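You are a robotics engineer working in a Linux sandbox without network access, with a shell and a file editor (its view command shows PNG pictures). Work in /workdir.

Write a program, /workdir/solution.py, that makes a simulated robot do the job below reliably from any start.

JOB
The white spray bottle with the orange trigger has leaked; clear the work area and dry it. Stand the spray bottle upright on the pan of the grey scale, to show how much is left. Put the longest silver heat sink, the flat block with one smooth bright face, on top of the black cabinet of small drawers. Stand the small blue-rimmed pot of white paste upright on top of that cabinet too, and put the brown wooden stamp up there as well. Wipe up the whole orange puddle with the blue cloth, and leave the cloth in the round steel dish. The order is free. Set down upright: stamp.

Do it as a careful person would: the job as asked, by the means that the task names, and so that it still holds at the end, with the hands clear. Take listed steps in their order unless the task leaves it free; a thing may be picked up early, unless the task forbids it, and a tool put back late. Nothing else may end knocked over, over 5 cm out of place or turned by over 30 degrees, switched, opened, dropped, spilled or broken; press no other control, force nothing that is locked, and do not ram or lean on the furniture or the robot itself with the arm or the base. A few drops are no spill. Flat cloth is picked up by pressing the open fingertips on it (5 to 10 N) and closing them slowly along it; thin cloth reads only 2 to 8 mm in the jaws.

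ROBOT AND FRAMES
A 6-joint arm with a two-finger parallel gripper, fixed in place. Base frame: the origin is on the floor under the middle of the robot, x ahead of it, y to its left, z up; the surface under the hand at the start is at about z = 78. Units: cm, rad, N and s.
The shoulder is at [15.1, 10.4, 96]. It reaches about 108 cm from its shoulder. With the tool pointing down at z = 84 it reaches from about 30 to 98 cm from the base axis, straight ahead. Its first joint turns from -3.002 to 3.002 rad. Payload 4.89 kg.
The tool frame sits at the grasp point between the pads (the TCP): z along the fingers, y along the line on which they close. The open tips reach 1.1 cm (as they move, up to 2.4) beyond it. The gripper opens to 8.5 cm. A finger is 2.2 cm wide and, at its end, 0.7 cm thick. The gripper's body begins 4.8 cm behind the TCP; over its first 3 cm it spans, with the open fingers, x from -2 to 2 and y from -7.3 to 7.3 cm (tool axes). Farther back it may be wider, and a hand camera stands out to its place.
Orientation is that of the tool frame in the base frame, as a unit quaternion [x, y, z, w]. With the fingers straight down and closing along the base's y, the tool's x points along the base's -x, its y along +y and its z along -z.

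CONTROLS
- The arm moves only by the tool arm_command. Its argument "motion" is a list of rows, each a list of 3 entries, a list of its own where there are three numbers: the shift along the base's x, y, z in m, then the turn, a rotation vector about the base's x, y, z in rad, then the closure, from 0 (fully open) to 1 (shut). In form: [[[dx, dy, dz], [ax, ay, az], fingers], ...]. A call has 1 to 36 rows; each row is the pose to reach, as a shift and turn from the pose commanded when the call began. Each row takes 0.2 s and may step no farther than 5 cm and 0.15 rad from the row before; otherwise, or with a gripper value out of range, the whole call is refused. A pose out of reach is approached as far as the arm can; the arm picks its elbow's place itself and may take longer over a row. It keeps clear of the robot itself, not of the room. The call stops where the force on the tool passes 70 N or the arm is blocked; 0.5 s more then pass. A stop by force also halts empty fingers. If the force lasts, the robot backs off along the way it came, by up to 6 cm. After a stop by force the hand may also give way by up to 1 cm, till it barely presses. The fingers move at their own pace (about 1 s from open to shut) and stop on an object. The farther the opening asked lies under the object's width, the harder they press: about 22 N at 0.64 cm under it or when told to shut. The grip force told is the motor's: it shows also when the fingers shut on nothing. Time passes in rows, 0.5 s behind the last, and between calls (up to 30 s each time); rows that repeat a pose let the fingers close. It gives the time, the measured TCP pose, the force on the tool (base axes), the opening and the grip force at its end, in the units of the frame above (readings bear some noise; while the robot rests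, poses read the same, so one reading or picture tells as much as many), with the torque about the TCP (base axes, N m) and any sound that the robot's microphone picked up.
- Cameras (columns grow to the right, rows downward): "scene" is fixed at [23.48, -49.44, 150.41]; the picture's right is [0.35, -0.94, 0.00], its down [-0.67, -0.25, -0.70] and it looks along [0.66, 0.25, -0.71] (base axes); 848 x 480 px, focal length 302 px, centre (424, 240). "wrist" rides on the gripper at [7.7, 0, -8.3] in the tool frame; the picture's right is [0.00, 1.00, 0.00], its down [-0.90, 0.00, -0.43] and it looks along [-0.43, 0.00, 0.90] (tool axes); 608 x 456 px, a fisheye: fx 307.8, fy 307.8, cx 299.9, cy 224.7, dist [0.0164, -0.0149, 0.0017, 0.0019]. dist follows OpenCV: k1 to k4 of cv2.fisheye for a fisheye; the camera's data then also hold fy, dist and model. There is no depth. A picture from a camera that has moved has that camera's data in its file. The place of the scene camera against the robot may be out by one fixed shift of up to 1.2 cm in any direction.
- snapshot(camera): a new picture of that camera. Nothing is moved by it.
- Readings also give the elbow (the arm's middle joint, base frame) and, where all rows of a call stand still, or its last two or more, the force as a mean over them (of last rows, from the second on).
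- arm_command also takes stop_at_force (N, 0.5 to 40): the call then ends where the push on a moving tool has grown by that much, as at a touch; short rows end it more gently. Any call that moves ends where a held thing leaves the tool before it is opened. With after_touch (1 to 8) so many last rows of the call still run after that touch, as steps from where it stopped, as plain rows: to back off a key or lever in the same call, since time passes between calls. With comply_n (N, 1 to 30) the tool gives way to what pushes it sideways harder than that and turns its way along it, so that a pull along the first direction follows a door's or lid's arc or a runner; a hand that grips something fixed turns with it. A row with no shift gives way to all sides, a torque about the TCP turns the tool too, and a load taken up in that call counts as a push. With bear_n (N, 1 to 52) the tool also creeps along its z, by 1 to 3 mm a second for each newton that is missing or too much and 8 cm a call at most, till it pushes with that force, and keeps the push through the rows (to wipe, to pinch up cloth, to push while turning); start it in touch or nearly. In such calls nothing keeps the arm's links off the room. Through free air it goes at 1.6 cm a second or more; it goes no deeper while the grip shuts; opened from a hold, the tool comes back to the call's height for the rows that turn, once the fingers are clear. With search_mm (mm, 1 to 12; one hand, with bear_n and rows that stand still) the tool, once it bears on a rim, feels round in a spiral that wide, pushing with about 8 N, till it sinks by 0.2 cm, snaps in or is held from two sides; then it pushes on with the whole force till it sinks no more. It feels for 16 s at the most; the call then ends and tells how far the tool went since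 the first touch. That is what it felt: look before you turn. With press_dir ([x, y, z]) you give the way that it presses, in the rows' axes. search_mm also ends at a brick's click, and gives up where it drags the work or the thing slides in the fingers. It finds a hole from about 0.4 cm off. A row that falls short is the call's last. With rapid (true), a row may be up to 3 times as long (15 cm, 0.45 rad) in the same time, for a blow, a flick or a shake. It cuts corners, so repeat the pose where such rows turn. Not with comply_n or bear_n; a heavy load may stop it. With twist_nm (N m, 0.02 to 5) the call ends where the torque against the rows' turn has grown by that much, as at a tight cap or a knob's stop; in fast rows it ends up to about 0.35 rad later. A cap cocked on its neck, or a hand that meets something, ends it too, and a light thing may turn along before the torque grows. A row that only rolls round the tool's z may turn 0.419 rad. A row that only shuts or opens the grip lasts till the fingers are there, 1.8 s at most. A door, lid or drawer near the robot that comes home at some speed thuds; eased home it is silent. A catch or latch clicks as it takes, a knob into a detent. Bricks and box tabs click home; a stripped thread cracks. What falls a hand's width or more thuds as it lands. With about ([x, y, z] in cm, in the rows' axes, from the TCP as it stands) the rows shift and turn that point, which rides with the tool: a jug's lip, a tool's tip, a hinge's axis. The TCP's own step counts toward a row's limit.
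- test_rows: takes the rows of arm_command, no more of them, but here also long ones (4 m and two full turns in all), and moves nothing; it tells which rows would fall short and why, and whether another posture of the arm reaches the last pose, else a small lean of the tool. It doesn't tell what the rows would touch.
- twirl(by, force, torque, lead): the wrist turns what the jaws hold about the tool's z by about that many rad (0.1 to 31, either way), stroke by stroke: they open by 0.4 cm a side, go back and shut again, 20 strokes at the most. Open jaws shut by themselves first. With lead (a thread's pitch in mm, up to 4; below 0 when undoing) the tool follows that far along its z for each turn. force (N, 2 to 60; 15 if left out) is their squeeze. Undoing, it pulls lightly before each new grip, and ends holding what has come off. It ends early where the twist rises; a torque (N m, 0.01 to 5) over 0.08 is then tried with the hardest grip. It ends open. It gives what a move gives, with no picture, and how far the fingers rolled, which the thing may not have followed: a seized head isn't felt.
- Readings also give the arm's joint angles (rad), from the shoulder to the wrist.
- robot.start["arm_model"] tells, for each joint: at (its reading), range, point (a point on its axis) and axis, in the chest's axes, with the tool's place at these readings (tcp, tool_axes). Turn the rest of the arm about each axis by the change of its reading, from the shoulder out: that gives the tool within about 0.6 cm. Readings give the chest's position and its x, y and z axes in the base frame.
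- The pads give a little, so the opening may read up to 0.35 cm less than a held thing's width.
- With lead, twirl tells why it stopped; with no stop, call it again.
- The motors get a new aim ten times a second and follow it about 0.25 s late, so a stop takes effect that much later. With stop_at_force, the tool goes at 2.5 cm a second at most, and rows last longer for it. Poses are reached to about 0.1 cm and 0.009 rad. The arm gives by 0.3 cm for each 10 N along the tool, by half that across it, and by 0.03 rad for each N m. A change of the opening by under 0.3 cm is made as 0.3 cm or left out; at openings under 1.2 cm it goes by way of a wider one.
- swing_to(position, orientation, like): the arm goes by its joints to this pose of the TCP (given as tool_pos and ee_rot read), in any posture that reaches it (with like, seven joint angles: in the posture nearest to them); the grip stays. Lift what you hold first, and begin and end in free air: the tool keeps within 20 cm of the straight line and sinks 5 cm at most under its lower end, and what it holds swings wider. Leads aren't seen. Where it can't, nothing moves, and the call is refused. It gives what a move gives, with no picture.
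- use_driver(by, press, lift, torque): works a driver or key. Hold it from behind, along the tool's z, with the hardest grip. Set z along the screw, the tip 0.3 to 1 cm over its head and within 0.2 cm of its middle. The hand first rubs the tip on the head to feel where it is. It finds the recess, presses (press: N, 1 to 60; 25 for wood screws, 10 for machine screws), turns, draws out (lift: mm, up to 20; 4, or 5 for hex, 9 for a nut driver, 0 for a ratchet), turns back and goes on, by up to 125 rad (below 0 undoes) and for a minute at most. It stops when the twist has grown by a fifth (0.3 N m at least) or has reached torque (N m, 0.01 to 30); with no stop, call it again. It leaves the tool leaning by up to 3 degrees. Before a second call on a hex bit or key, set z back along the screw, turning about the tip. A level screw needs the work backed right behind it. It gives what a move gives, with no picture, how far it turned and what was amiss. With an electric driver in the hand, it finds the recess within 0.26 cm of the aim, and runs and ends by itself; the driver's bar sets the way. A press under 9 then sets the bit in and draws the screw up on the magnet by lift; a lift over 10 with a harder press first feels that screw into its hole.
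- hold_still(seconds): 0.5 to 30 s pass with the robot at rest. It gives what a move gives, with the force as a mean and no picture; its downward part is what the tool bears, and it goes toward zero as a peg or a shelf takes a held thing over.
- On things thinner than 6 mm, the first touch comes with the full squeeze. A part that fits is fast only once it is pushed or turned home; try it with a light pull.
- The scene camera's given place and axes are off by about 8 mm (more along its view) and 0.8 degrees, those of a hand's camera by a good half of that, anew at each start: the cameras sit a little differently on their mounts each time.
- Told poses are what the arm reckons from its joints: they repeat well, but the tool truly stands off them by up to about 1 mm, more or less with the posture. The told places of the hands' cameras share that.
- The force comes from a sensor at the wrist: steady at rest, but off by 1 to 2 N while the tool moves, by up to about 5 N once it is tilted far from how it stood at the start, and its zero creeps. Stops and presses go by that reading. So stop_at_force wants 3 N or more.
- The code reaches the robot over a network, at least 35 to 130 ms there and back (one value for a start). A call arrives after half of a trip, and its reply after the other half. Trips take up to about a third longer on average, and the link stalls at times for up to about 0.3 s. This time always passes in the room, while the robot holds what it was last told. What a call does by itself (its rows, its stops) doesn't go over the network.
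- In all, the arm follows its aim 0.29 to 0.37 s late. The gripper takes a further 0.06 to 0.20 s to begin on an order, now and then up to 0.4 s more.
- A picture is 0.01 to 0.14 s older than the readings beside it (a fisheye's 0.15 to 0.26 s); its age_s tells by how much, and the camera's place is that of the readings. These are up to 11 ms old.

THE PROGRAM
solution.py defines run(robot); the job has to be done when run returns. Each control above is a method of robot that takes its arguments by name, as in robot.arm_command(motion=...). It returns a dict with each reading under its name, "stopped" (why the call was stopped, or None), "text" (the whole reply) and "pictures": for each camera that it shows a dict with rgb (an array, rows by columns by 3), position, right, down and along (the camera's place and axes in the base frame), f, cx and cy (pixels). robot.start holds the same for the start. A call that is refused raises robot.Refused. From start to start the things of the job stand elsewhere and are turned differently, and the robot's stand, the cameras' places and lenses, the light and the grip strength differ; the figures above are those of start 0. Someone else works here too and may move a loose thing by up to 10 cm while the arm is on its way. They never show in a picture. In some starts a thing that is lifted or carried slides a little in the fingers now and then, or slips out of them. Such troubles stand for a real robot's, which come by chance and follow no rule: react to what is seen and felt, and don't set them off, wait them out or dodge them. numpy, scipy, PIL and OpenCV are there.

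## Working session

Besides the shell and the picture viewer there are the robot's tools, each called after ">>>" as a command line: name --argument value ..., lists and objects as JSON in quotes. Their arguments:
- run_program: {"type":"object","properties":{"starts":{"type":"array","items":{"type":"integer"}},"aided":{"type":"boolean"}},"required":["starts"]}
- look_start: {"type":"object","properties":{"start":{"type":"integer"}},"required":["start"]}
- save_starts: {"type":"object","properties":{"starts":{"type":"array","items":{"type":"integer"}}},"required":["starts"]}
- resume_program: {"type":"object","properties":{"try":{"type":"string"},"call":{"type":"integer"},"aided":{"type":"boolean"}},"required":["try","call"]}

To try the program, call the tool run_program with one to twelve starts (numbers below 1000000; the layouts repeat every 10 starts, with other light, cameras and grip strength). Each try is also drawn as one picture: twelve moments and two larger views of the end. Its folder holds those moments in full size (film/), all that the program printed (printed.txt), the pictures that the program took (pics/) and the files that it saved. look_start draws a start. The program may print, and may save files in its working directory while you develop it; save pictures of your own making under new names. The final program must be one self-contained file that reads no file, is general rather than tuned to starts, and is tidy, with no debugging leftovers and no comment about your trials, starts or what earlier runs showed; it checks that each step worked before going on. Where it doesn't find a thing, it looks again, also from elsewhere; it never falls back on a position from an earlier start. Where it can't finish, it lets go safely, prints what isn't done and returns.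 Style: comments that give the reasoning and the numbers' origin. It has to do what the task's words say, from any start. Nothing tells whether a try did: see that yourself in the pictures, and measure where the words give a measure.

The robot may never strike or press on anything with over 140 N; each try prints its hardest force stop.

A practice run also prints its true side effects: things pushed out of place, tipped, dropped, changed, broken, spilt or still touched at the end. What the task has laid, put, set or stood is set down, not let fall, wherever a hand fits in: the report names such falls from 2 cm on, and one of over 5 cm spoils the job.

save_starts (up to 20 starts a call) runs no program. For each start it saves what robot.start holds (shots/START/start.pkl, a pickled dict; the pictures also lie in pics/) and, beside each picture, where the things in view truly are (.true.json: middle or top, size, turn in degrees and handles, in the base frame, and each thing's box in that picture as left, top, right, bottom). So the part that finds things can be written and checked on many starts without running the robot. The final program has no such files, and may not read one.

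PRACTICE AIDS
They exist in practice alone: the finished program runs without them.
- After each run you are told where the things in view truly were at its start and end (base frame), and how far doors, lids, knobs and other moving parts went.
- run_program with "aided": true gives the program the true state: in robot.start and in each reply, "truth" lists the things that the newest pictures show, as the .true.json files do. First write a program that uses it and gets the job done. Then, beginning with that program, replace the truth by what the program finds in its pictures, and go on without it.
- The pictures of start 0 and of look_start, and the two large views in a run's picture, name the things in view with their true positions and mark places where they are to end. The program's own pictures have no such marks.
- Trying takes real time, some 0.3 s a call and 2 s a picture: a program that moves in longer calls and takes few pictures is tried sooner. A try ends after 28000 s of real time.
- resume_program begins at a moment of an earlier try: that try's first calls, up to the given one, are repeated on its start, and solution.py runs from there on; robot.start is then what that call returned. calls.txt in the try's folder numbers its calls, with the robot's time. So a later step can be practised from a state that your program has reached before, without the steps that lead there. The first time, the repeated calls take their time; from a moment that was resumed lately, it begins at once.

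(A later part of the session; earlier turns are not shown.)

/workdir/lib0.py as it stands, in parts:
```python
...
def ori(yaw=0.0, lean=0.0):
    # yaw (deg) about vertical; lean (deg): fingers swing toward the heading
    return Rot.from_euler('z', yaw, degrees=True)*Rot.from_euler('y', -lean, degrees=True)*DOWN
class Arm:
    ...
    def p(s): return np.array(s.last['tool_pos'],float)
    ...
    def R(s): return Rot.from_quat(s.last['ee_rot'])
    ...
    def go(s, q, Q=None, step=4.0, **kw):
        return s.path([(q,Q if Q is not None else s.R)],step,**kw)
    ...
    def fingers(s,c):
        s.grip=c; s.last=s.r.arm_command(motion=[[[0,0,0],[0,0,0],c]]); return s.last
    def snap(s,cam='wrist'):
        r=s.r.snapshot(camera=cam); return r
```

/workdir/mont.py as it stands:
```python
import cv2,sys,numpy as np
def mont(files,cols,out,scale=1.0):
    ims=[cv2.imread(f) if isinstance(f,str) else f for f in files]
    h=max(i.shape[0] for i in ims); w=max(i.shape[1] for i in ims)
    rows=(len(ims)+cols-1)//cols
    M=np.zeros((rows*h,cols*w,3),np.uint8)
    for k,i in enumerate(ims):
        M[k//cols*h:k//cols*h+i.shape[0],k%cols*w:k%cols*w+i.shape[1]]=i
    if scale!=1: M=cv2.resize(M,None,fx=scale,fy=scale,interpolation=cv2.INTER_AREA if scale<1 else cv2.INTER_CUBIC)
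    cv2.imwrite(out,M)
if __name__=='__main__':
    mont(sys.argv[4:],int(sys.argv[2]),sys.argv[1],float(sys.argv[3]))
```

>>> run_program --starts '[0]' --aided true

```text
start 0: the program ran to its end; ended at 30 s after 24 calls; force stops 0; side effects: none; picture: runs/002_start0/film.png
truly, at the start (base frame, cm): bench cleaner bottle middle [48.5, -5.0, 89.2], turned 47.0 degrees; parts scale pan top [71.8, -31.0, 79.8], turned -90.0 degrees; long heat sink middle [61.3, -5.5, 79.4], turned -5.0 degrees; small parts cabinet top top [94.0, 7.0, 108.0], turned -90.0 degrees; thermal paste pot middle [67.6, 14.6, 79.7], turned 129.0 degrees; rubber stamp middle [73.5, 39.5, 81.3], turned -90.0 degrees; microfibre cloth middle [48.1, 39.9, 78.3], its own corners [[31.6, 56.9, 78.3], [31.3, 24.5, 78.4], [63.6, 23.7, 78.3], [63.8, 56.0, 78.5]], 100% lying open; steel dish middle [40.9, -34.4, 80.5], turned -131.0 degrees; bench cleaner bottle trigger middle [46.4, -7.3, 96.0], turned to -0.0 degrees (shut 0.0, open 20.0)
truly, at the end (base frame, cm): bench cleaner bottle middle [48.5, -5.0, 89.2], turned 47.0 degrees; parts scale pan top [71.8, -31.0, 79.8], turned -90.0 degrees; long heat sink middle [61.3, -5.5, 79.4], turned -5.0 degrees; small parts cabinet top top [94.0, 7.0, 108.0], turned -90.0 degrees; thermal paste pot middle [67.6, 14.6, 79.7], turned 129.0 degrees; rubber stamp middle [73.5, 39.5, 81.3], turned -90.0 degrees; microfibre cloth middle [48.1, 39.9, 78.3], its own corners [[31.6, 56.9, 78.3], [31.3, 24.5, 78.4], [63.6, 23.7, 78.3], [63.8, 56.0, 78.5]], 100% lying open; steel dish middle [40.9, -34.4, 80.5], turned -131.0 degrees; bench cleaner bottle trigger middle [46.4, -7.3, 96.0], turned to -0.0 degrees (shut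 0.0, open 20.0); small heat sink middle [71.0, 1.5, 80.9], turned -98.0 degrees; small heat sink middle [72.5, -5.0, 80.9], turned -84.0 degrees; small heat sink middle [72.0, -12.0, 80.9], turned -90.0 degrees; small heat sink middle [79.0, -9.0, 80.9], turned -5.0 degrees; parts scale tare button middle [61.4, -36.5, 79.9], slid to -0.0 (shut 0.0, open 0.2); parts scale middle [70.0, -31.0, 78.9], turned -90.0 degrees
truly, parts that move: bench cleaner bottle trigger turns from 0 (shut) to 20 (open) degrees: -0 at the start, -0 to -0 on the way, -0 at the end; top third small parts cabinet drawer slides from 0 (shut) to 125 (open) mm: 0 at the start, 0 to 0 on the way, 0 at the end; top right small parts cabinet drawer slides from 0 (shut) to 125 (open) mm: 0 at the start, 0 to 0 on the way, 0 at the end; top second small parts cabinet drawer slides from 0 (shut) to 125 (open) mm: 0 at the start, 0 to 0 on the way, 0 at the end; desk fan vanes turns from 0 (shut) to 180 (open) degrees: 0 at the start, 0 to 0 on the way, 0 at the end; top left small parts cabinet drawer slides from 0 (shut) to 125 (open) mm: 0 at the start, 0 to 0 on the way, 0 at the end; second third small parts cabinet drawer slides from 0 (shut) to 125 (open) mm: 0 at the start, 0 to 0 on the way, 0 at the end; second second small parts cabinet drawer slides from 0 (shut) to 125 (open) mm: 0 at the start, 0 to 0 on the way, 0 at the end
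dict_keys(['bench cleaner bottle', 'parts scale pan', 'long heat sink', 'small parts cabinet top', 'thermal paste pot', 'rubber stamp', 'microfibre cloth', 'steel dish', 'bench cleaner bottle trigger'])
time_s: 1.5
tool_pos: [45.0, 0.07, 129.95]
ee_rot: [0.0, 1.0, -0.001, -0.001]
force: [0.3, -0.4, -0.5]
ft_torque: [0.06, 0.01, 0.01]
finger_gap: 8.53
grasp_force: 0.0
joint angles: [-0.347, -0.209, 0.0, 1.344, 1.133, 1.574, -0.347]
elbow: [-2.09, 3.72, 137.61]
joints allow a turn about the tool's z of: [3.316, -2.618]
chest position: [0.01, 0.02, 95.98]
chest axes: [[1.0, 0.0, -0.0001], [0.0, 1.0, 0.0], [0.0001, 0.0, 1.0]]
dict_keys(['stopped', 'text', 'time_s', 'tool_pos', 'ee_rot', 'force', 'ft_torque', 'finger_gap', 'grasp_force', 'joint angles', 'elbow', "joints allow a turn about the tool's z of", 'chest position', 'chest axes', 'truth', 'pictures']) dict_keys([])
taken
{'position': array([3.7360e+01, 1.3000e-01, 1.3814e+02]), 'right': array([ 4.0e-04,  1.0e+00, -1.7e-03]), 'down': array([9.036e-01, 3.000e-04, 4.283e-01]), 'along': array([ 0.4283, -0.0017, -0.9036]), 'f': 307.8, 'cx': 299.9, 'cy': 224.7, 'fy': 307.8, 'dist': array([ 0.0164, -0.0149,  0.0017,  0.0019]), 'model': 'fisheye', 'age_s': 0.2}
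would fall short: row 1 (row 1: joint 3 at its end (1 is at the shoulder); short by 6.1 cm and 0.0 rad; no clear posture reaches the last pose from here; it does with the tool turned by [0.017, -0.524, 0.0] rad about the base axes)
```

```bash
cd /workdir; ls -R runs/002_start0; cat runs/002_start0/calls.txt | cut -c1-200 | head -8; cd runs/002_start0/pics; python3 ../../../mont.py ../../../v/a.png 3 1 *wrist.png;  python3 ../../../mont.py ../../../v/b.png 2 1 *scene.png
```

```text
runs/002_start0:
calls.txt
film
film.png
log.pkl
pics
printed.txt
solution.py

runs/002_start0/film:
00_0s.png
01_3s.png
02_3s.png
03_11s.png
04_15s.png
05_18s.png
06_18s.png
07_23s.png
08_23s.png
09_29s.png
10_29s.png
11_30s.png

runs/002_start0/pics:
000_scene.json
000_scene.png
000_wrist.json
000_wrist.png
002_wrist.json
002_wrist.png
004_wrist.json
004_wrist.png
005_scene.json
005_scene.png
007_wrist.json
007_wrist.png
010_wrist.json
010_wrist.png
012_wrist.json
012_wrist.png
013_scene.json
013_scene.png
015_wrist.json
015_wrist.png
016_scene.json
016_scene.png
020_wrist.json
020_wrist.png
021_scene.json
021_scene.png
026_wrist.json
026_wrist.png
1 1.5 s arm_command
2 1.6 s snapshot
3 3.1 s arm_command
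4 3.1 s snapshot
5 3.2 s snapshot
6 6.4 s arm_command
7 6.5 s snapshot
8 10.9 s arm_command
```

View /workdir/v/a.png

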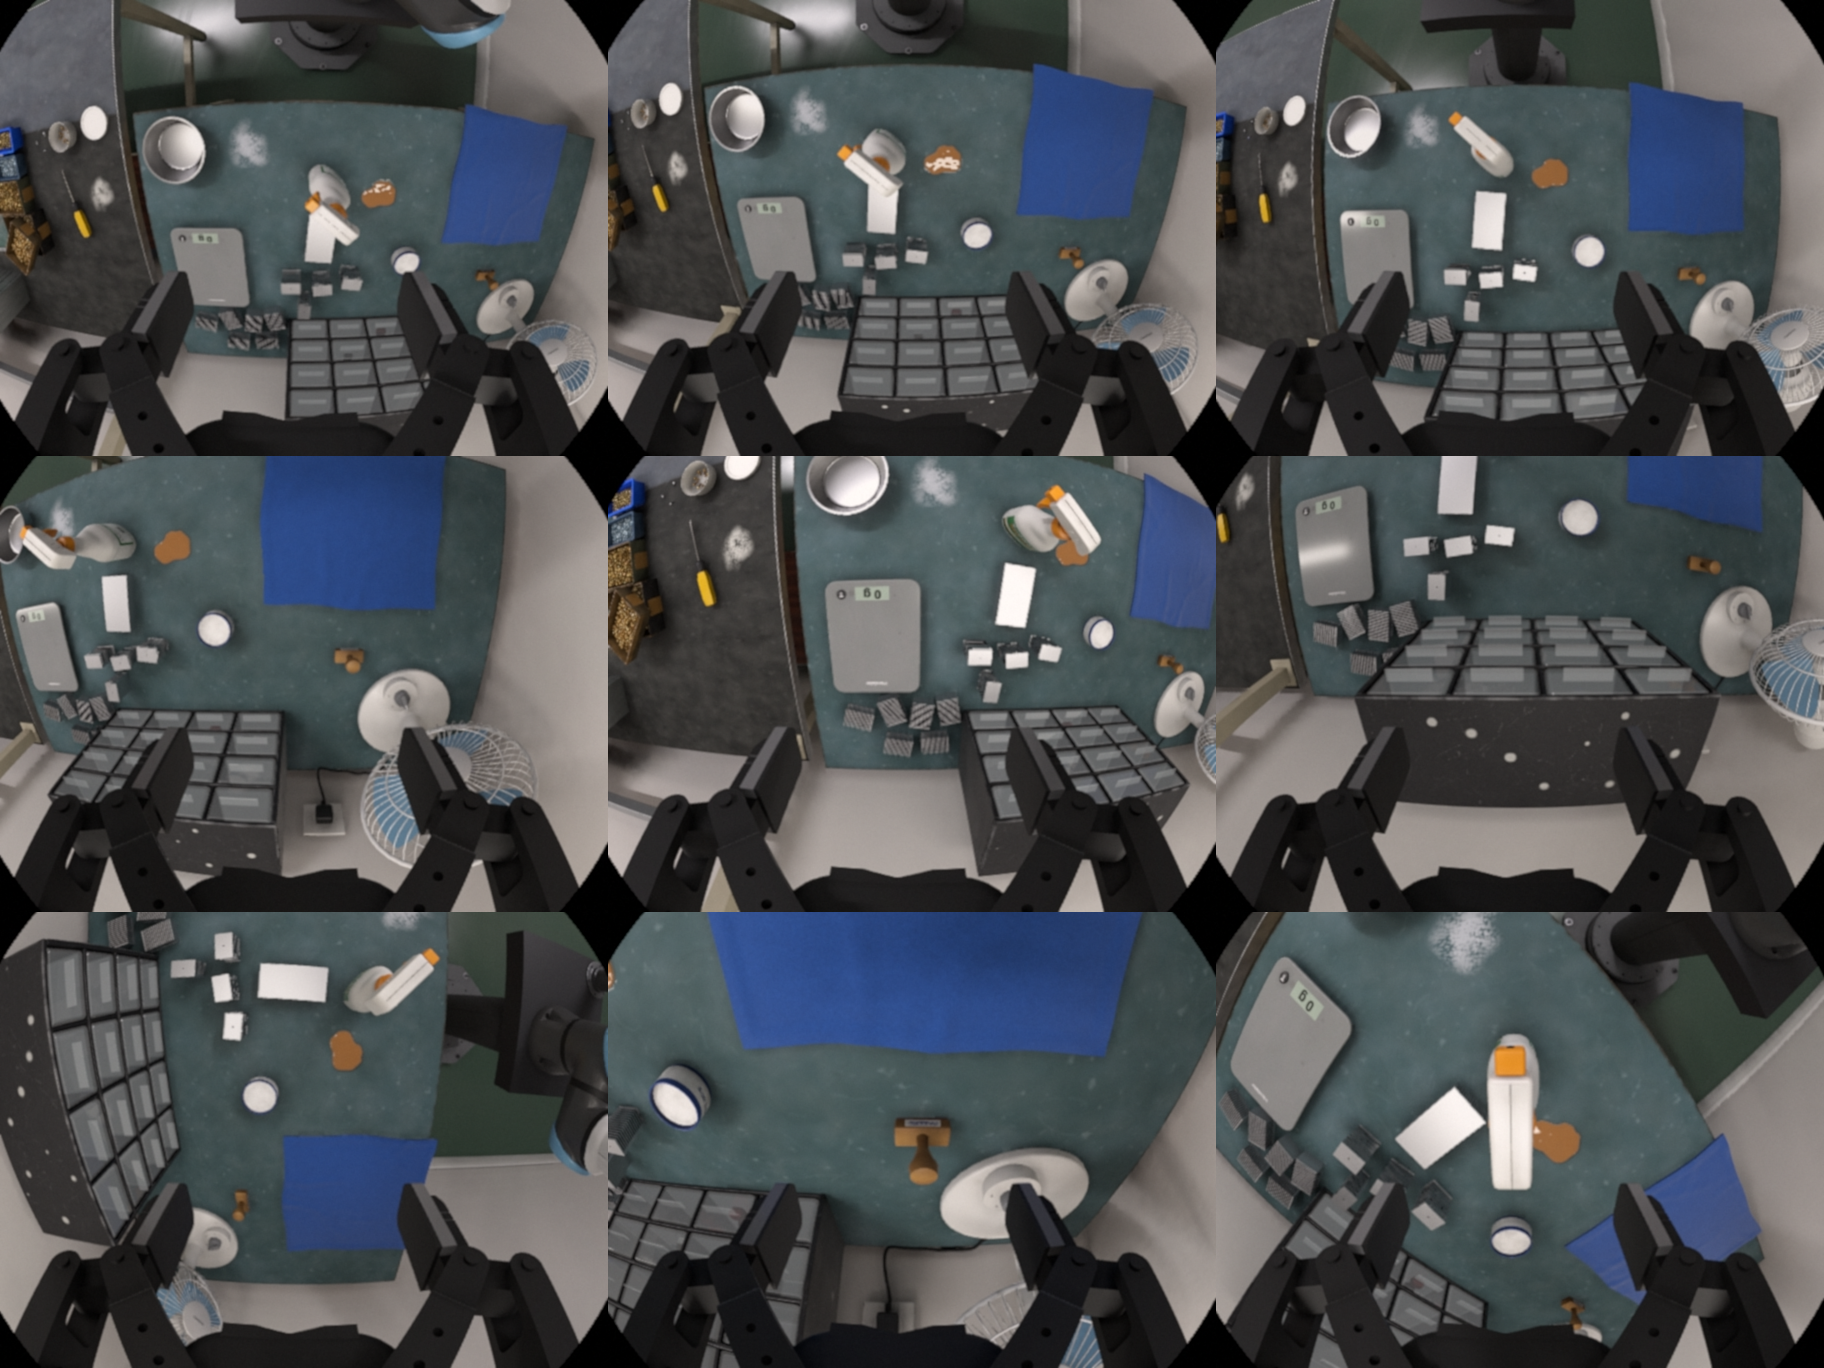

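View /workdir/v/b.png

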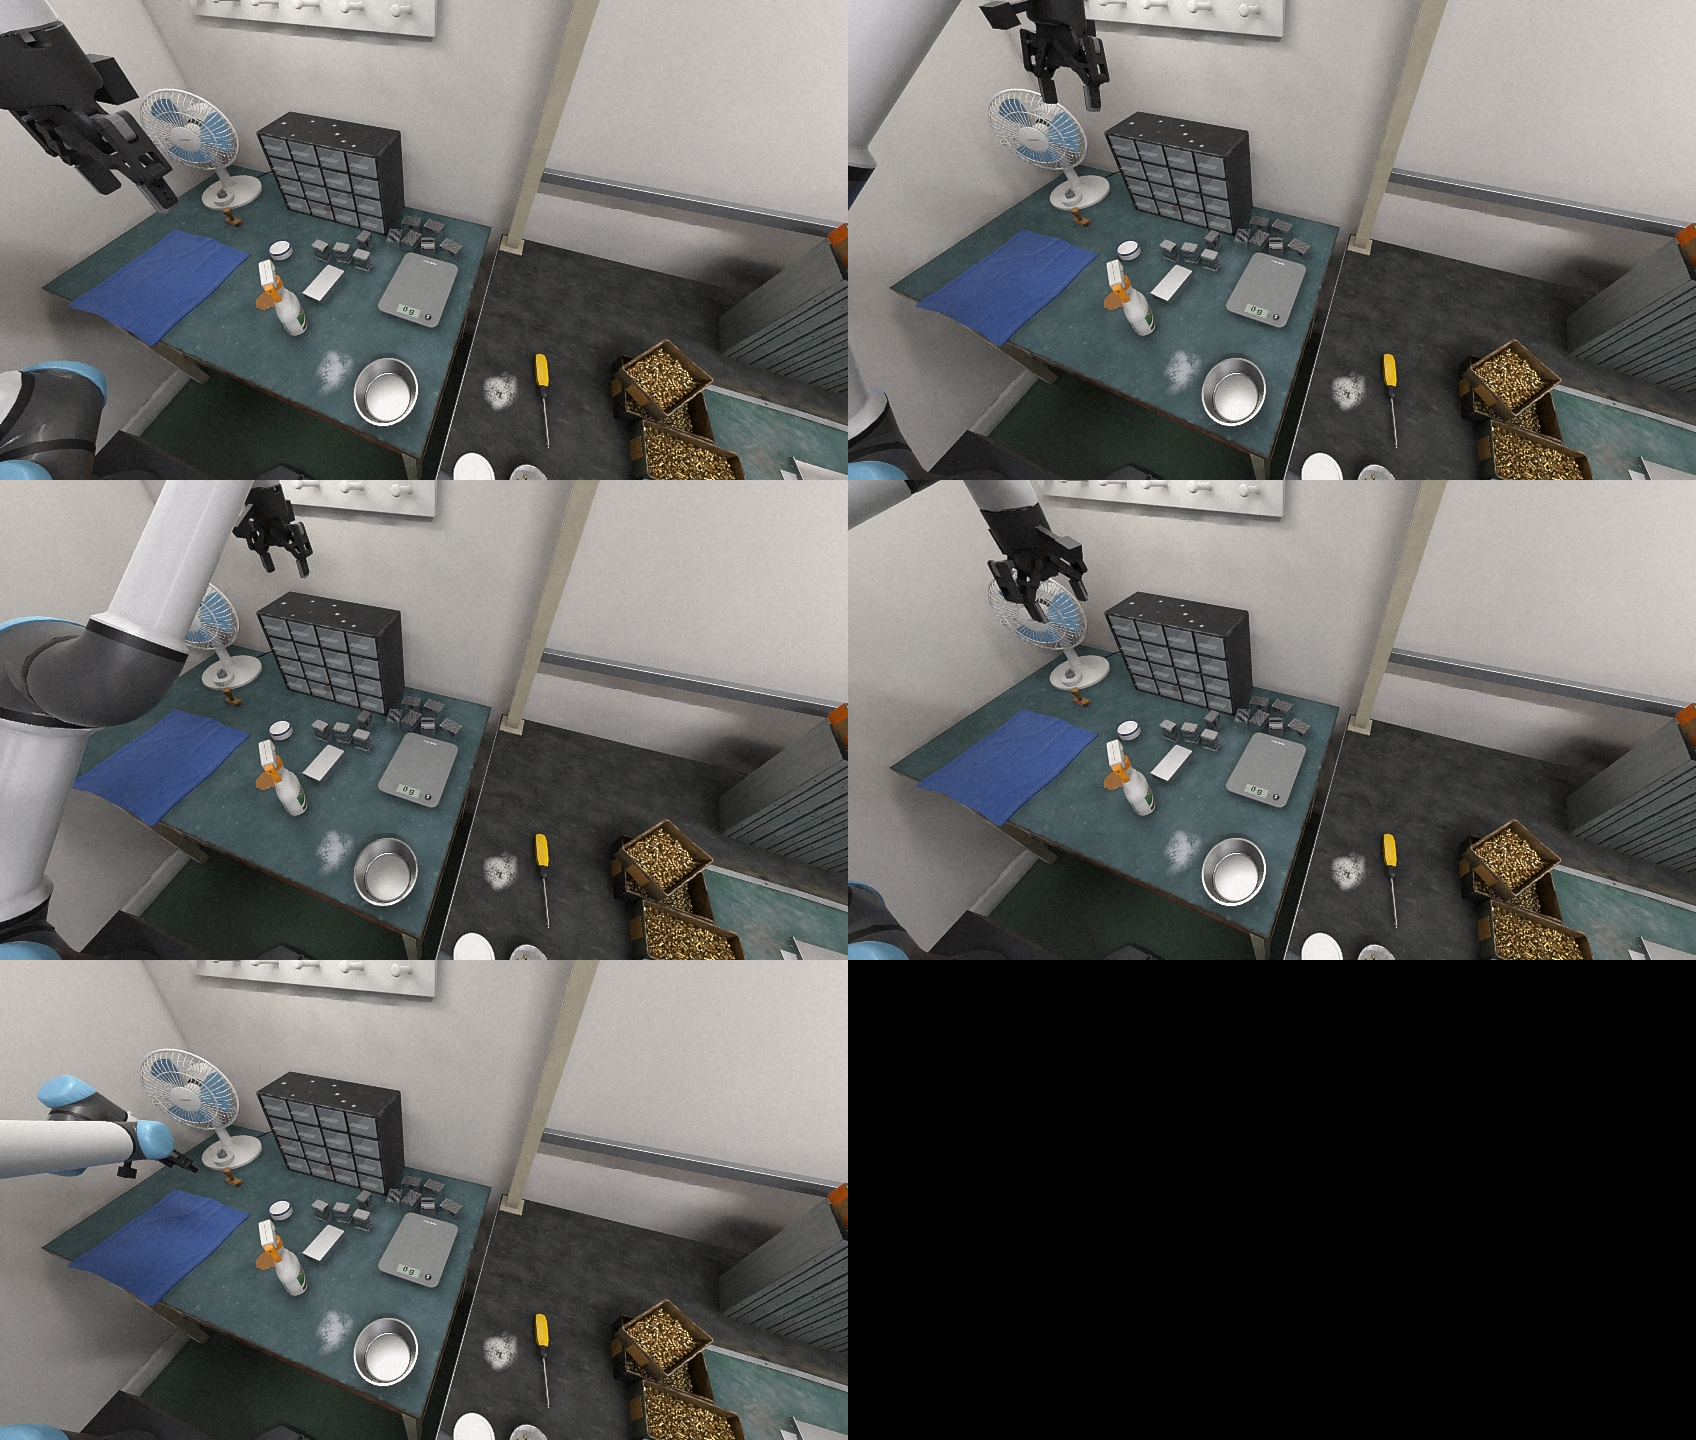

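```bash
cd /workdir; cat > geo.py <<'E'
import numpy as np, cv2, json, pickle
class Cam:
    def __init__(s,d):
        s.p=np.array(d['position'],float); s.R=np.array([d['right'],d['down'],d['along']],float).T
        s.f=d['f']; s.c=np.array([d['cx'],d['cy']]); s.k=d.get('dist') if d.get('model')=='fisheye' else None
        s.rgb=d.get('rgb')
    def proj(s,P):
        q=(np.asarray(P,float)-s.p)@s.R
        if s.k is None: return q[...,:2]/q[...,2:]*s.f+s.c
        r=np.hypot(q[...,0],q[...,1]); t=np.arctan2(r,q[...,2]); k=s.k
        td=t*(1+k[0]*t**2+k[1]*t**4+k[2]*t**6+k[3]*t**8)
        return q[...,:2]*(td/np.maximum(r,1e-9))[...,None]*s.f+s.c
    def ray(s,uv):
        m=(np.asarray(uv,float)-s.c)/s.f
        if s.k is None: d=np.concatenate([m,np.ones(m.shape[:-1]+(1,))],-1)
        else:
            td=np.hypot(m[...,0],m[...,1]); t=td.copy(); k=s.k
            for _ in range(8): t=td/(1+k[0]*t**2+k[1]*t**4+k[2]*t**6+k[3]*t**8)
            d=np.concatenate([m*(np.sin(t)/np.maximum(td,1e-9))[...,None],np.cos(t)[...,None]],-1)
        d=d@s.R.T; return d/np.linalg.norm(d,axis=-1,keepdims=True)
    def hit(s,uv,z):
        d=s.ray(uv); return s.p+d*((z-s.p[2])/d[...,2:])
def load(f):
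    d=json.load(open(f+'.json')); d['rgb']=cv2.imread(f+'.png')[...,::-1].copy(); return Cam(d)
def tri(obs):
    A=np.zeros((3,3)); b=np.zeros(3)
    for c,uv in obs:
        d=c.ray(np.array(uv,float)); M=np.eye(3)-np.outer(d,d); A+=M; b+=M@c.p
    P=np.linalg.solve(A,b)
    return P.round(1),[float(np.linalg.norm(c.proj(P)-uv).round(1)) for c,uv in obs]
def crop(f,box,sc,out=None):
    im=cv2.imread(f+'.png') if isinstance(f,str) else f
    x0,y0,x1,y1=box
    c=cv2.resize(im[y0:y1,x0:x1],None,fx=sc,fy=sc,interpolation=cv2.INTER_CUBIC)
    if out: cv2.imwrite(out,c)
    return c
E
python3 - <<'E'
from geo import *
import numpy as np
s0=load('shots/0/pics/000_scene'); s8=load('shots/8/pics/000_scene'); s1=load('shots/1/pics/000_scene'); s5=load('shots/5/pics/000_scene');s7=load('shots/7/pics/000_scene');s4=load('shots/4/pics/000_scene')
# shift all into layout-0 frame
s8.p+= [5,0,0]; s1.p+=[0,5,0]; s5.p+=[0,10,0]; s7.p+=[10,5,0]; s4.p+=[0,5,0]
print('fan hub',tri([(s0,(185,135)),(s8,(1205-848,1150-960)),(s1,(428,89)),(s5,(1055-848,698-480))]))
print('fan top',tri([(s0,(168,89)),(s8,(1198-848,1097-960)),(s1,(425,52)),(s5,(1047-848,665-480))]))
print('fan base',tri([(s0,(232,192)),(s8,(1212-848,1202-960)),(s1,(434,148)),(s5,(1085-848,743-480))]))
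print('rail right low',tri([(s0,(435,37)),(s5,(1238-848,622-480)),(s7,(709,1054-960)),(s8,(1440-848,973-960))]))
print('rail left low',tri([(s0,(196,15)),(s5,(1072-848,615-480)),(s8,(1162-848,995-960))]))
print('hook tip',tri([(s5,(1216-848,608-480)),(s7,(665,1015-960))]))
print('cab corners',tri([(s0,(257,132)),(s8,(1273-848,1086-960)),(s5,(1113-848,691-480))]))
w=load('runs/002_start0/pics/004_wrist')
for uv in [(112,92),(560,118),(135,365)]: print(w.hit(np.array(uv,float),78))
from mont import mont
mont([crop('shots/2/pics/000_scene',(40,0,360,220),2),crop('runs/002_start0/pics/005_scene',(110,0,290,130),3),crop('runs/002_start0/pics/016_scene',(110,0,290,150),3),
crop('shots/4/pics/000_scene',(500,0,700,160),3),crop('shots/2/pics/000_scene',(210,190,350,320),4),crop('runs/002_start0/pics/020_wrist',(250,180,380,300),4)],3,'v/a.png')
E
```

```text
fan hub (array([ 82.2,  51.5, 105.7]), [5.1, 1.8, 2.9, 0.5])
fan top (array([ 82.5,  49.6, 119.2]), [3.0, 2.2, 4.6, 2.7])
fan base (array([87.2, 53.7, 79.2]), [2.8, 2.9, 1.2, 1.0])
rail right low (array([103.2, -21.6, 133.1]), [3.1, 2.5, 6.1, 4.3])
rail left low (array([103.2,  52.1, 133.6]), [1.9, 2.1, 4.8])
hook tip (array([ 85.3, -21.3, 140.6]), [1.1, 2.4])
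cab corners (array([ 90.1,  29.6, 109.7]), [8.1, 18.3, 5.7])
[ 29.76275195 -44.91620531  78.        ]
[32.40912144 70.77591974 78.        ]
[ 97.79288362 -42.52065829  78.        ]
```

View /workdir/v/a.png

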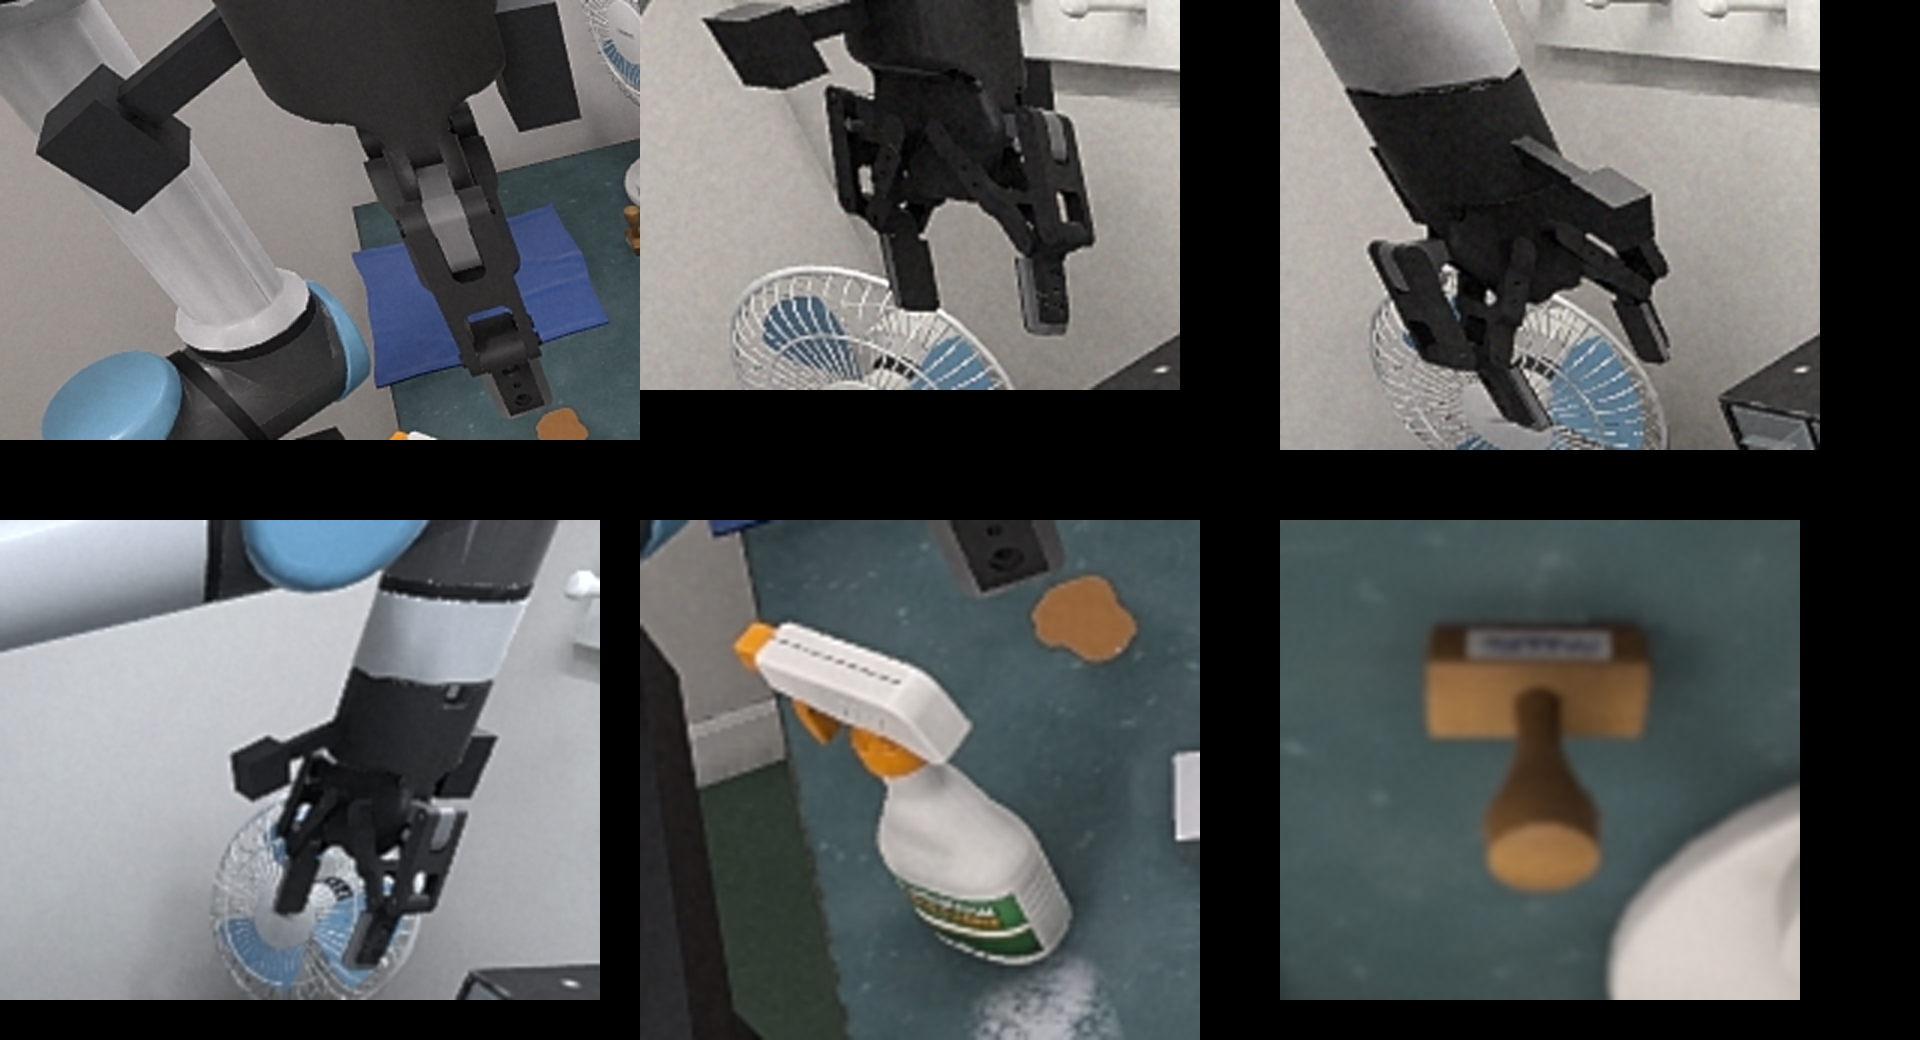

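```bash
cd /workdir; cat lib0.py > solution.py; cat >> solution.py <<'E'
def brief(tag,r):
    print(tag,r['time_s'],r['tool_pos'],'F',r['force'],'T',r['ft_torque'],'gap',r['finger_gap'],r['grasp_force'],r['stopped'] or '', [l for l in r['text'].split('\n') if 'sound' in l or 'hear' in l])
def wrap(a): return (a+180)%360-180
def run(robot):
    a=Arm(robot); log=[]
    T={t['name']:t for t in robot.start['truth']}
    def sn(c='wrist'):
        r=a.snap(c); log.append(r)
        for t in r['truth']:
            o=T.get(t['name'])
            if o and 'centre' in t and np.linalg.norm(np.subtract(o['centre'],t['centre']))>0.5 and 'trigger' not in t['name']: print('   moved',t['name'],t['centre'],t.get('yaw'),t.get('tilt'))
            T[t['name']]=t
        return r
    def pp(name,dz,yaw,lean,dest,dyaw,zc,hover=9):
        R=ori(yaw,lean); c=np.array(T[name]['centre']); ax=R.apply([0,0,1])
        g=np.array([c[0],c[1],78+dz]); pre=g-ax*hover
        a.go([a.p[0],a.p[1],max(a.p[2],118)])
        a.go([pre[0],pre[1],118],R); a.go(pre); sn()
        c=np.array(T[name]['centre']); g=np.array([c[0],c[1],78+dz]); pre=g-ax*hover
        a.go(pre); brief('at',a.go(g,step=2)); brief('shut',a.fingers(1.0)); 
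        brief('up',a.go(g-ax*3,step=1)); sn()
        brief('up',a.go([a.p[0],a.p[1],zc])); 
        R2=ori(dyaw,lean); d=np.array(dest,float)+[0,0,dz]
        brief('over',a.go([d[0],d[1],zc],R2)); sn()
        a.go(d+[0,0,1.5])
        brief('down',a.go(d-[0,0,1],step=0.1,stop_at_force=4)); brief('still',robot.hold_still(seconds=0.5))
        brief('open',a.fingers(0)); 
        brief('back',a.go(a.p-R2.apply([0,0,8]),step=2)); sn()
    b=T['bench cleaner bottle']; y=b['yaw']
    if abs(wrap(y))>90: y=wrap(y+180)
    pp('bench cleaner bottle',21.2,y,0,T['parts scale pan']['top'],0,110)
    cab=np.array(T['small parts cabinet top']['top'])
    y=T['long heat sink']['yaw']
    if abs(wrap(y))>90: y=wrap(y+180)
    pp('long heat sink',2.6,y,20,cab+[0,-12,0],0,115)
    pp('thermal paste pot',2.8,0,20,cab+[-2,0,0],0,115)
    pp('rubber stamp',5.5,10,20,cab+[-2,12,0],0,118)
    a.go([60,10,125],ori(0,0)); sn(); sn('scene')
    pickle.dump(log,open('log.pkl','wb'))
E
```

```text
(no output)
```

>>> run_program --starts '[0]' --aided true

```text
start 0: the program ran to its end; ended at 106 s after 75 calls; force stops 0; side effects: none; picture: runs/003_start0/film.png
truly, at the start (base frame, cm): bench cleaner bottle middle [48.5, -5.0, 89.2], turned 47.0 degrees; parts scale pan top [71.8, -31.0, 79.8], turned -90.0 degrees; long heat sink middle [61.3, -5.5, 79.4], turned -5.0 degrees; small parts cabinet top top [94.0, 7.0, 108.0], turned -90.0 degrees; thermal paste pot middle [67.6, 14.6, 79.7], turned 129.0 degrees; rubber stamp middle [73.5, 39.5, 81.3], turned -90.0 degrees; microfibre cloth middle [48.1, 39.9, 78.3], its own corners [[31.6, 56.9, 78.3], [31.3, 24.5, 78.4], [63.6, 23.7, 78.3], [63.8, 56.0, 78.5]], 100% lying open; steel dish middle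 [40.9, -34.4, 80.5], turned -131.0 degrees; bench cleaner bottle trigger middle [46.4, -7.3, 96.0], turned to -0.0 degrees (shut 0.0, open 20.0)
truly, at the end (base frame, cm): bench cleaner bottle middle [71.8, -31.0, 91.0], turned 0.0 degrees; parts scale pan top [71.8, -31.0, 79.8], turned -90.0 degrees; long heat sink middle [94.0, -5.0, 109.4], turned 0.0 degrees; small parts cabinet top top [94.0, 7.0, 108.0], turned -90.0 degrees; thermal paste pot middle [92.1, 7.0, 109.7], turned 129.0 degrees; rubber stamp middle [92.0, 18.9, 111.3], turned -100.0 degrees; microfibre cloth middle [48.1, 39.9, 78.3], its own corners [[31.6, 56.9, 78.3], [31.3, 24.5, 78.4], [63.6, 23.7, 78.3], [63.8, 56.0, 78.5]], 100% lying open; steel dish middle [40.9, -34.4, 80.5], turned -131.0 degrees; top second small parts cabinet drawer middle [93.5, 11.8, 102.8], slid to 0.0 (shut 0.0, open 12.5); top third small parts cabinet drawer middle [93.5, 2.1, 102.8], slid to 0.0 (shut 0.0, open 12.5); top left small parts cabinet drawer middle [93.5, 21.5, 102.8], slid to 0.0 (shut 0.0, open 12.5); top right small parts cabinet drawer middle [93.5, -7.6, 102.8], slid to 0.0 (shut 0.0, open 12.5); second second small parts cabinet drawer middle [93.5, 11.8, 95.5], slid to 0.0 (shut 0.0, open 12.5)
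truly, parts that move: bench cleaner bottle trigger turns from 0 (shut) to 20 (open) degrees: -0 at the start, -0 to -0 on the way, -0 at the end; parts scale tare button slides from 0 (shut) to 2 (open) mm: -0 at the start, -0 to -0 on the way, -0 at the end; top right small parts cabinet drawer slides from 0 (shut) to 125 (open) mm: 0 at the start, 0 to 0 on the way, 0 at the end; second right small parts cabinet drawer slides from 0 (shut) to 125 (open) mm: 0 at the start, 0 to 0 on the way, 0 at the end; top third small parts cabinet drawer slides from 0 (shut) to 125 (open) mm: 0 at the start, 0 to 0 on the way, 0 at the end; top second small parts cabinet drawer slides from 0 (shut) to 125 (open) mm: 0 at the start, 0 to 0 on the way, 0 at the end; second third small parts cabinet drawer slides from 0 (shut) to 125 (open) mm: 0 at the start, 0 to 0 on the way, 0 at the end; second second small parts cabinet drawer slides from 0 (shut) to 125 (open) mm: 0 at the start, 0 to 0 on the way, 0 at the end
.6, 82.5] 129.0 0
   moved small heat sink [71.0, 1.5, 80.9] -98.0 0
   moved small heat sink [72.5, -5.0, 80.9] -84.0 0
   moved small heat sink [79.0, -9.0, 80.9] -5.0 0
   moved small heat sink [72.0, -12.0, 80.9] -90.0 0
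   moved red capacitor [93.9, 11.8, 80.0] -90.0 0
up 65.7 [66.61, 14.63, 115.01] F [0.4, -0.2, -2.3] T [0.04, 0.03, 0.0] gap 6.24 21.9  []
over 67.8 [92.03, 6.97, 115.01] F [0.7, 0.2, -1.9] T [-0.03, 0.07, -0.01] gap 6.24 20.8  []
   moved thermal paste pot [92.1, 6.9, 113.8] 129.0 0
stopped stopped in row 19: the force on the tool changed by as much as was asked; the commanded pose now lies on the row's line, as far along as the tool got
down 73.0 [92.05, 6.99, 110.83] F [0.8, -0.1, -1.8] T [0.02, 0.1, 0.04] gap 6.24 22.0 stopped in row 19: the force on the tool changed by as much as was asked; the commanded pose now lies on the row's line, as far along as the tool got []
still 74.1 [92.06, 6.99, 110.86] F [0.5, -0.3, -2.2] T [0.04, 0.05, 0.04] gap 6.24 22.0  []
open 75.4 [92.06, 6.99, 110.86] F [0.6, -0.4, -0.1] T [0.05, 0.07, 0.05] gap 8.53 0.1  []
back 77.1 [89.27, 7.05, 118.38] F [0.7, -0.3, -0.5] T [0.04, 0.05, 0.02] gap 8.53 0.1  []
   moved thermal paste pot [92.1, 7.0, 109.7] 129.0 0
at 85.5 [73.51, 39.55, 83.5] F [0.7, -0.6, 0.4] T [0.06, 0.09, 0.05] gap 8.53 0.0  []
shut 87.4 [73.5, 39.54, 83.51] F [0.4, -1.1, 0.4] T [0.08, 0.05, 0.07] gap 2.44 21.4  []
up 88.7 [72.49, 39.28, 86.24] F [0.7, -0.3, -0.8] T [0.03, 0.03, 0.01] gap 2.44 21.8  []
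   moved rubber stamp [72.5, 39.3, 84.1] -90.0 0
up 91.1 [72.49, 39.32, 118.06] F [0.2, 0.1, -0.3] T [-0.01, 0.01, -0.02] gap 2.44 22.5  []
over 93.4 [92.05, 18.95, 118.01] F [1.3, 0.1, 0.0] T [-0.03, 0.15, 0.0] gap 2.44 21.7  []
   moved rubber stamp [92.0, 18.9, 115.7] -100.0 0
stopped stopped in row 20: the force on the tool changed by as much as was asked; the commanded pose now lies on the row's line, as far along as the tool got
down 98.8 [92.09, 18.98, 113.5] F [0.5, -0.1, -0.1] T [0.04, 0.0, 0.04] gap 2.44 21.8 stopped in row 20: the force on the tool changed by as much as was asked; the commanded pose now lies on the row's line, as far along as the tool got []
still 99.9 [92.09, 18.98, 113.5] F [0.7, -0.4, -0.3] T [0.07, 0.01, 0.04] gap 2.44 21.4  []
open 101.6 [92.09, 18.98, 113.5] F [0.7, -0.5, -0.3] T [0.06, 0.06, 0.05] gap 8.53 0.1  []
back 103.3 [89.29, 19.0, 121.01] F [0.6, -0.1, -0.5] T [0.01, 0.02, 0.01] gap 8.53 0.0  []
   moved rubber stamp [92.0, 18.9, 111.3] -100.0 0
```

```bash
cd /workdir; grep -v moved runs/003_start0/printed.txt | cut -c1-110 | head -22; cd runs/003_start0/pics; python3 ../../../mont.py ../../../v/a.png 4 0.75 $(ls *wrist.png | tail -n +2 | head -16)
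```

```text
at 7.6 [48.46, -5.0, 99.16] F [0.1, 0.4, -0.1] T [-0.05, 0.02, 0.0] gap 8.53 0.1  []
shut 9.5 [48.46, -5.0, 99.17] F [0.4, 0.1, 0.2] T [-0.04, 0.01, 0.01] gap 2.4 21.8  []
up 11.0 [48.54, -5.0, 102.21] F [-0.1, 0.1, -5.8] T [-0.04, 0.01, -0.01] gap 2.4 22.0  []
up 12.2 [48.54, -4.99, 110.02] F [0.3, 0.3, -5.6] T [-0.08, 0.07, -0.02] gap 2.4 21.9  []
over 14.8 [71.83, -31.03, 109.89] F [0.1, 0.2, -5.4] T [-0.06, 0.03, -0.02] gap 2.4 21.9  []
stopped stopped in row 21: the force on the tool changed by as much as was asked; the commanded pose now lies 
down 20.7 [71.83, -30.98, 100.97] F [0.1, -0.1, -5.4] T [0.03, 0.03, 0.01] gap 2.4 21.6 stopped in row 21: the
still 21.8 [71.84, -30.98, 100.99] F [0.0, -0.2, -5.5] T [0.03, 0.03, 0.01] gap 2.4 21.5  []
open 23.6 [71.86, -31.0, 100.95] F [0.7, 0.0, -0.5] T [0.0, 0.11, 0.0] gap 8.53 0.0  []
back 25.1 [71.83, -30.97, 108.97] F [0.4, 0.4, -0.7] T [-0.05, 0.08, -0.03] gap 8.53 0.0  []
at 33.8 [61.33, -5.46, 80.63] F [0.4, 0.1, -0.1] T [-0.02, 0.03, 0.03] gap 8.53 0.1  []
shut 35.9 [61.32, -5.46, 80.63] F [0.1, 0.8, -0.2] T [-0.06, 0.11, -0.01] gap 5.8 22.0  []
up 37.2 [60.23, -5.46, 83.39] F [0.7, 0.1, -3.2] T [-0.02, 0.06, 0.01] gap 5.8 21.5  []
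up 39.6 [60.25, -5.4, 115.06] F [0.4, 0.2, -3.2] T [-0.02, 0.01, -0.01] gap 5.8 21.5  []
over 42.1 [94.0, -5.03, 115.01] F [0.2, -0.5, -3.4] T [0.06, -0.03, 0.06] gap 5.8 22.1  []
stopped stopped in row 19: the force on the tool changed by as much as was asked; the commanded pose now lies 
down 47.4 [93.99, -5.06, 110.62] F [0.5, 0.1, -2.2] T [-0.03, 0.06, 0.02] gap 5.8 21.9 stopped in row 19: the 
still 48.5 [93.99, -4.99, 110.61] F [0.0, -0.2, -2.8] T [0.04, -0.01, 0.04] gap 5.8 21.6  []
open 49.8 [93.99, -4.99, 110.62] F [0.6, 0.0, -0.1] T [-0.02, 0.06, 0.03] gap 8.53 0.1  []
back 51.5 [91.24, -5.01, 118.11] F [0.8, 0.0, -0.8] T [0.0, 0.05, 0.0] gap 8.53 0.0  []
at 59.9 [67.54, 14.56, 80.83] F [0.8, -0.2, -0.1] T [0.02, 0.1, 0.04] gap 8.53 0.0  []
shut 62.0 [67.52, 14.58, 80.84] F [0.4, 0.2, 0.2] T [-0.04, 0.11, 0.03] gap 6.24 22.2  []
```

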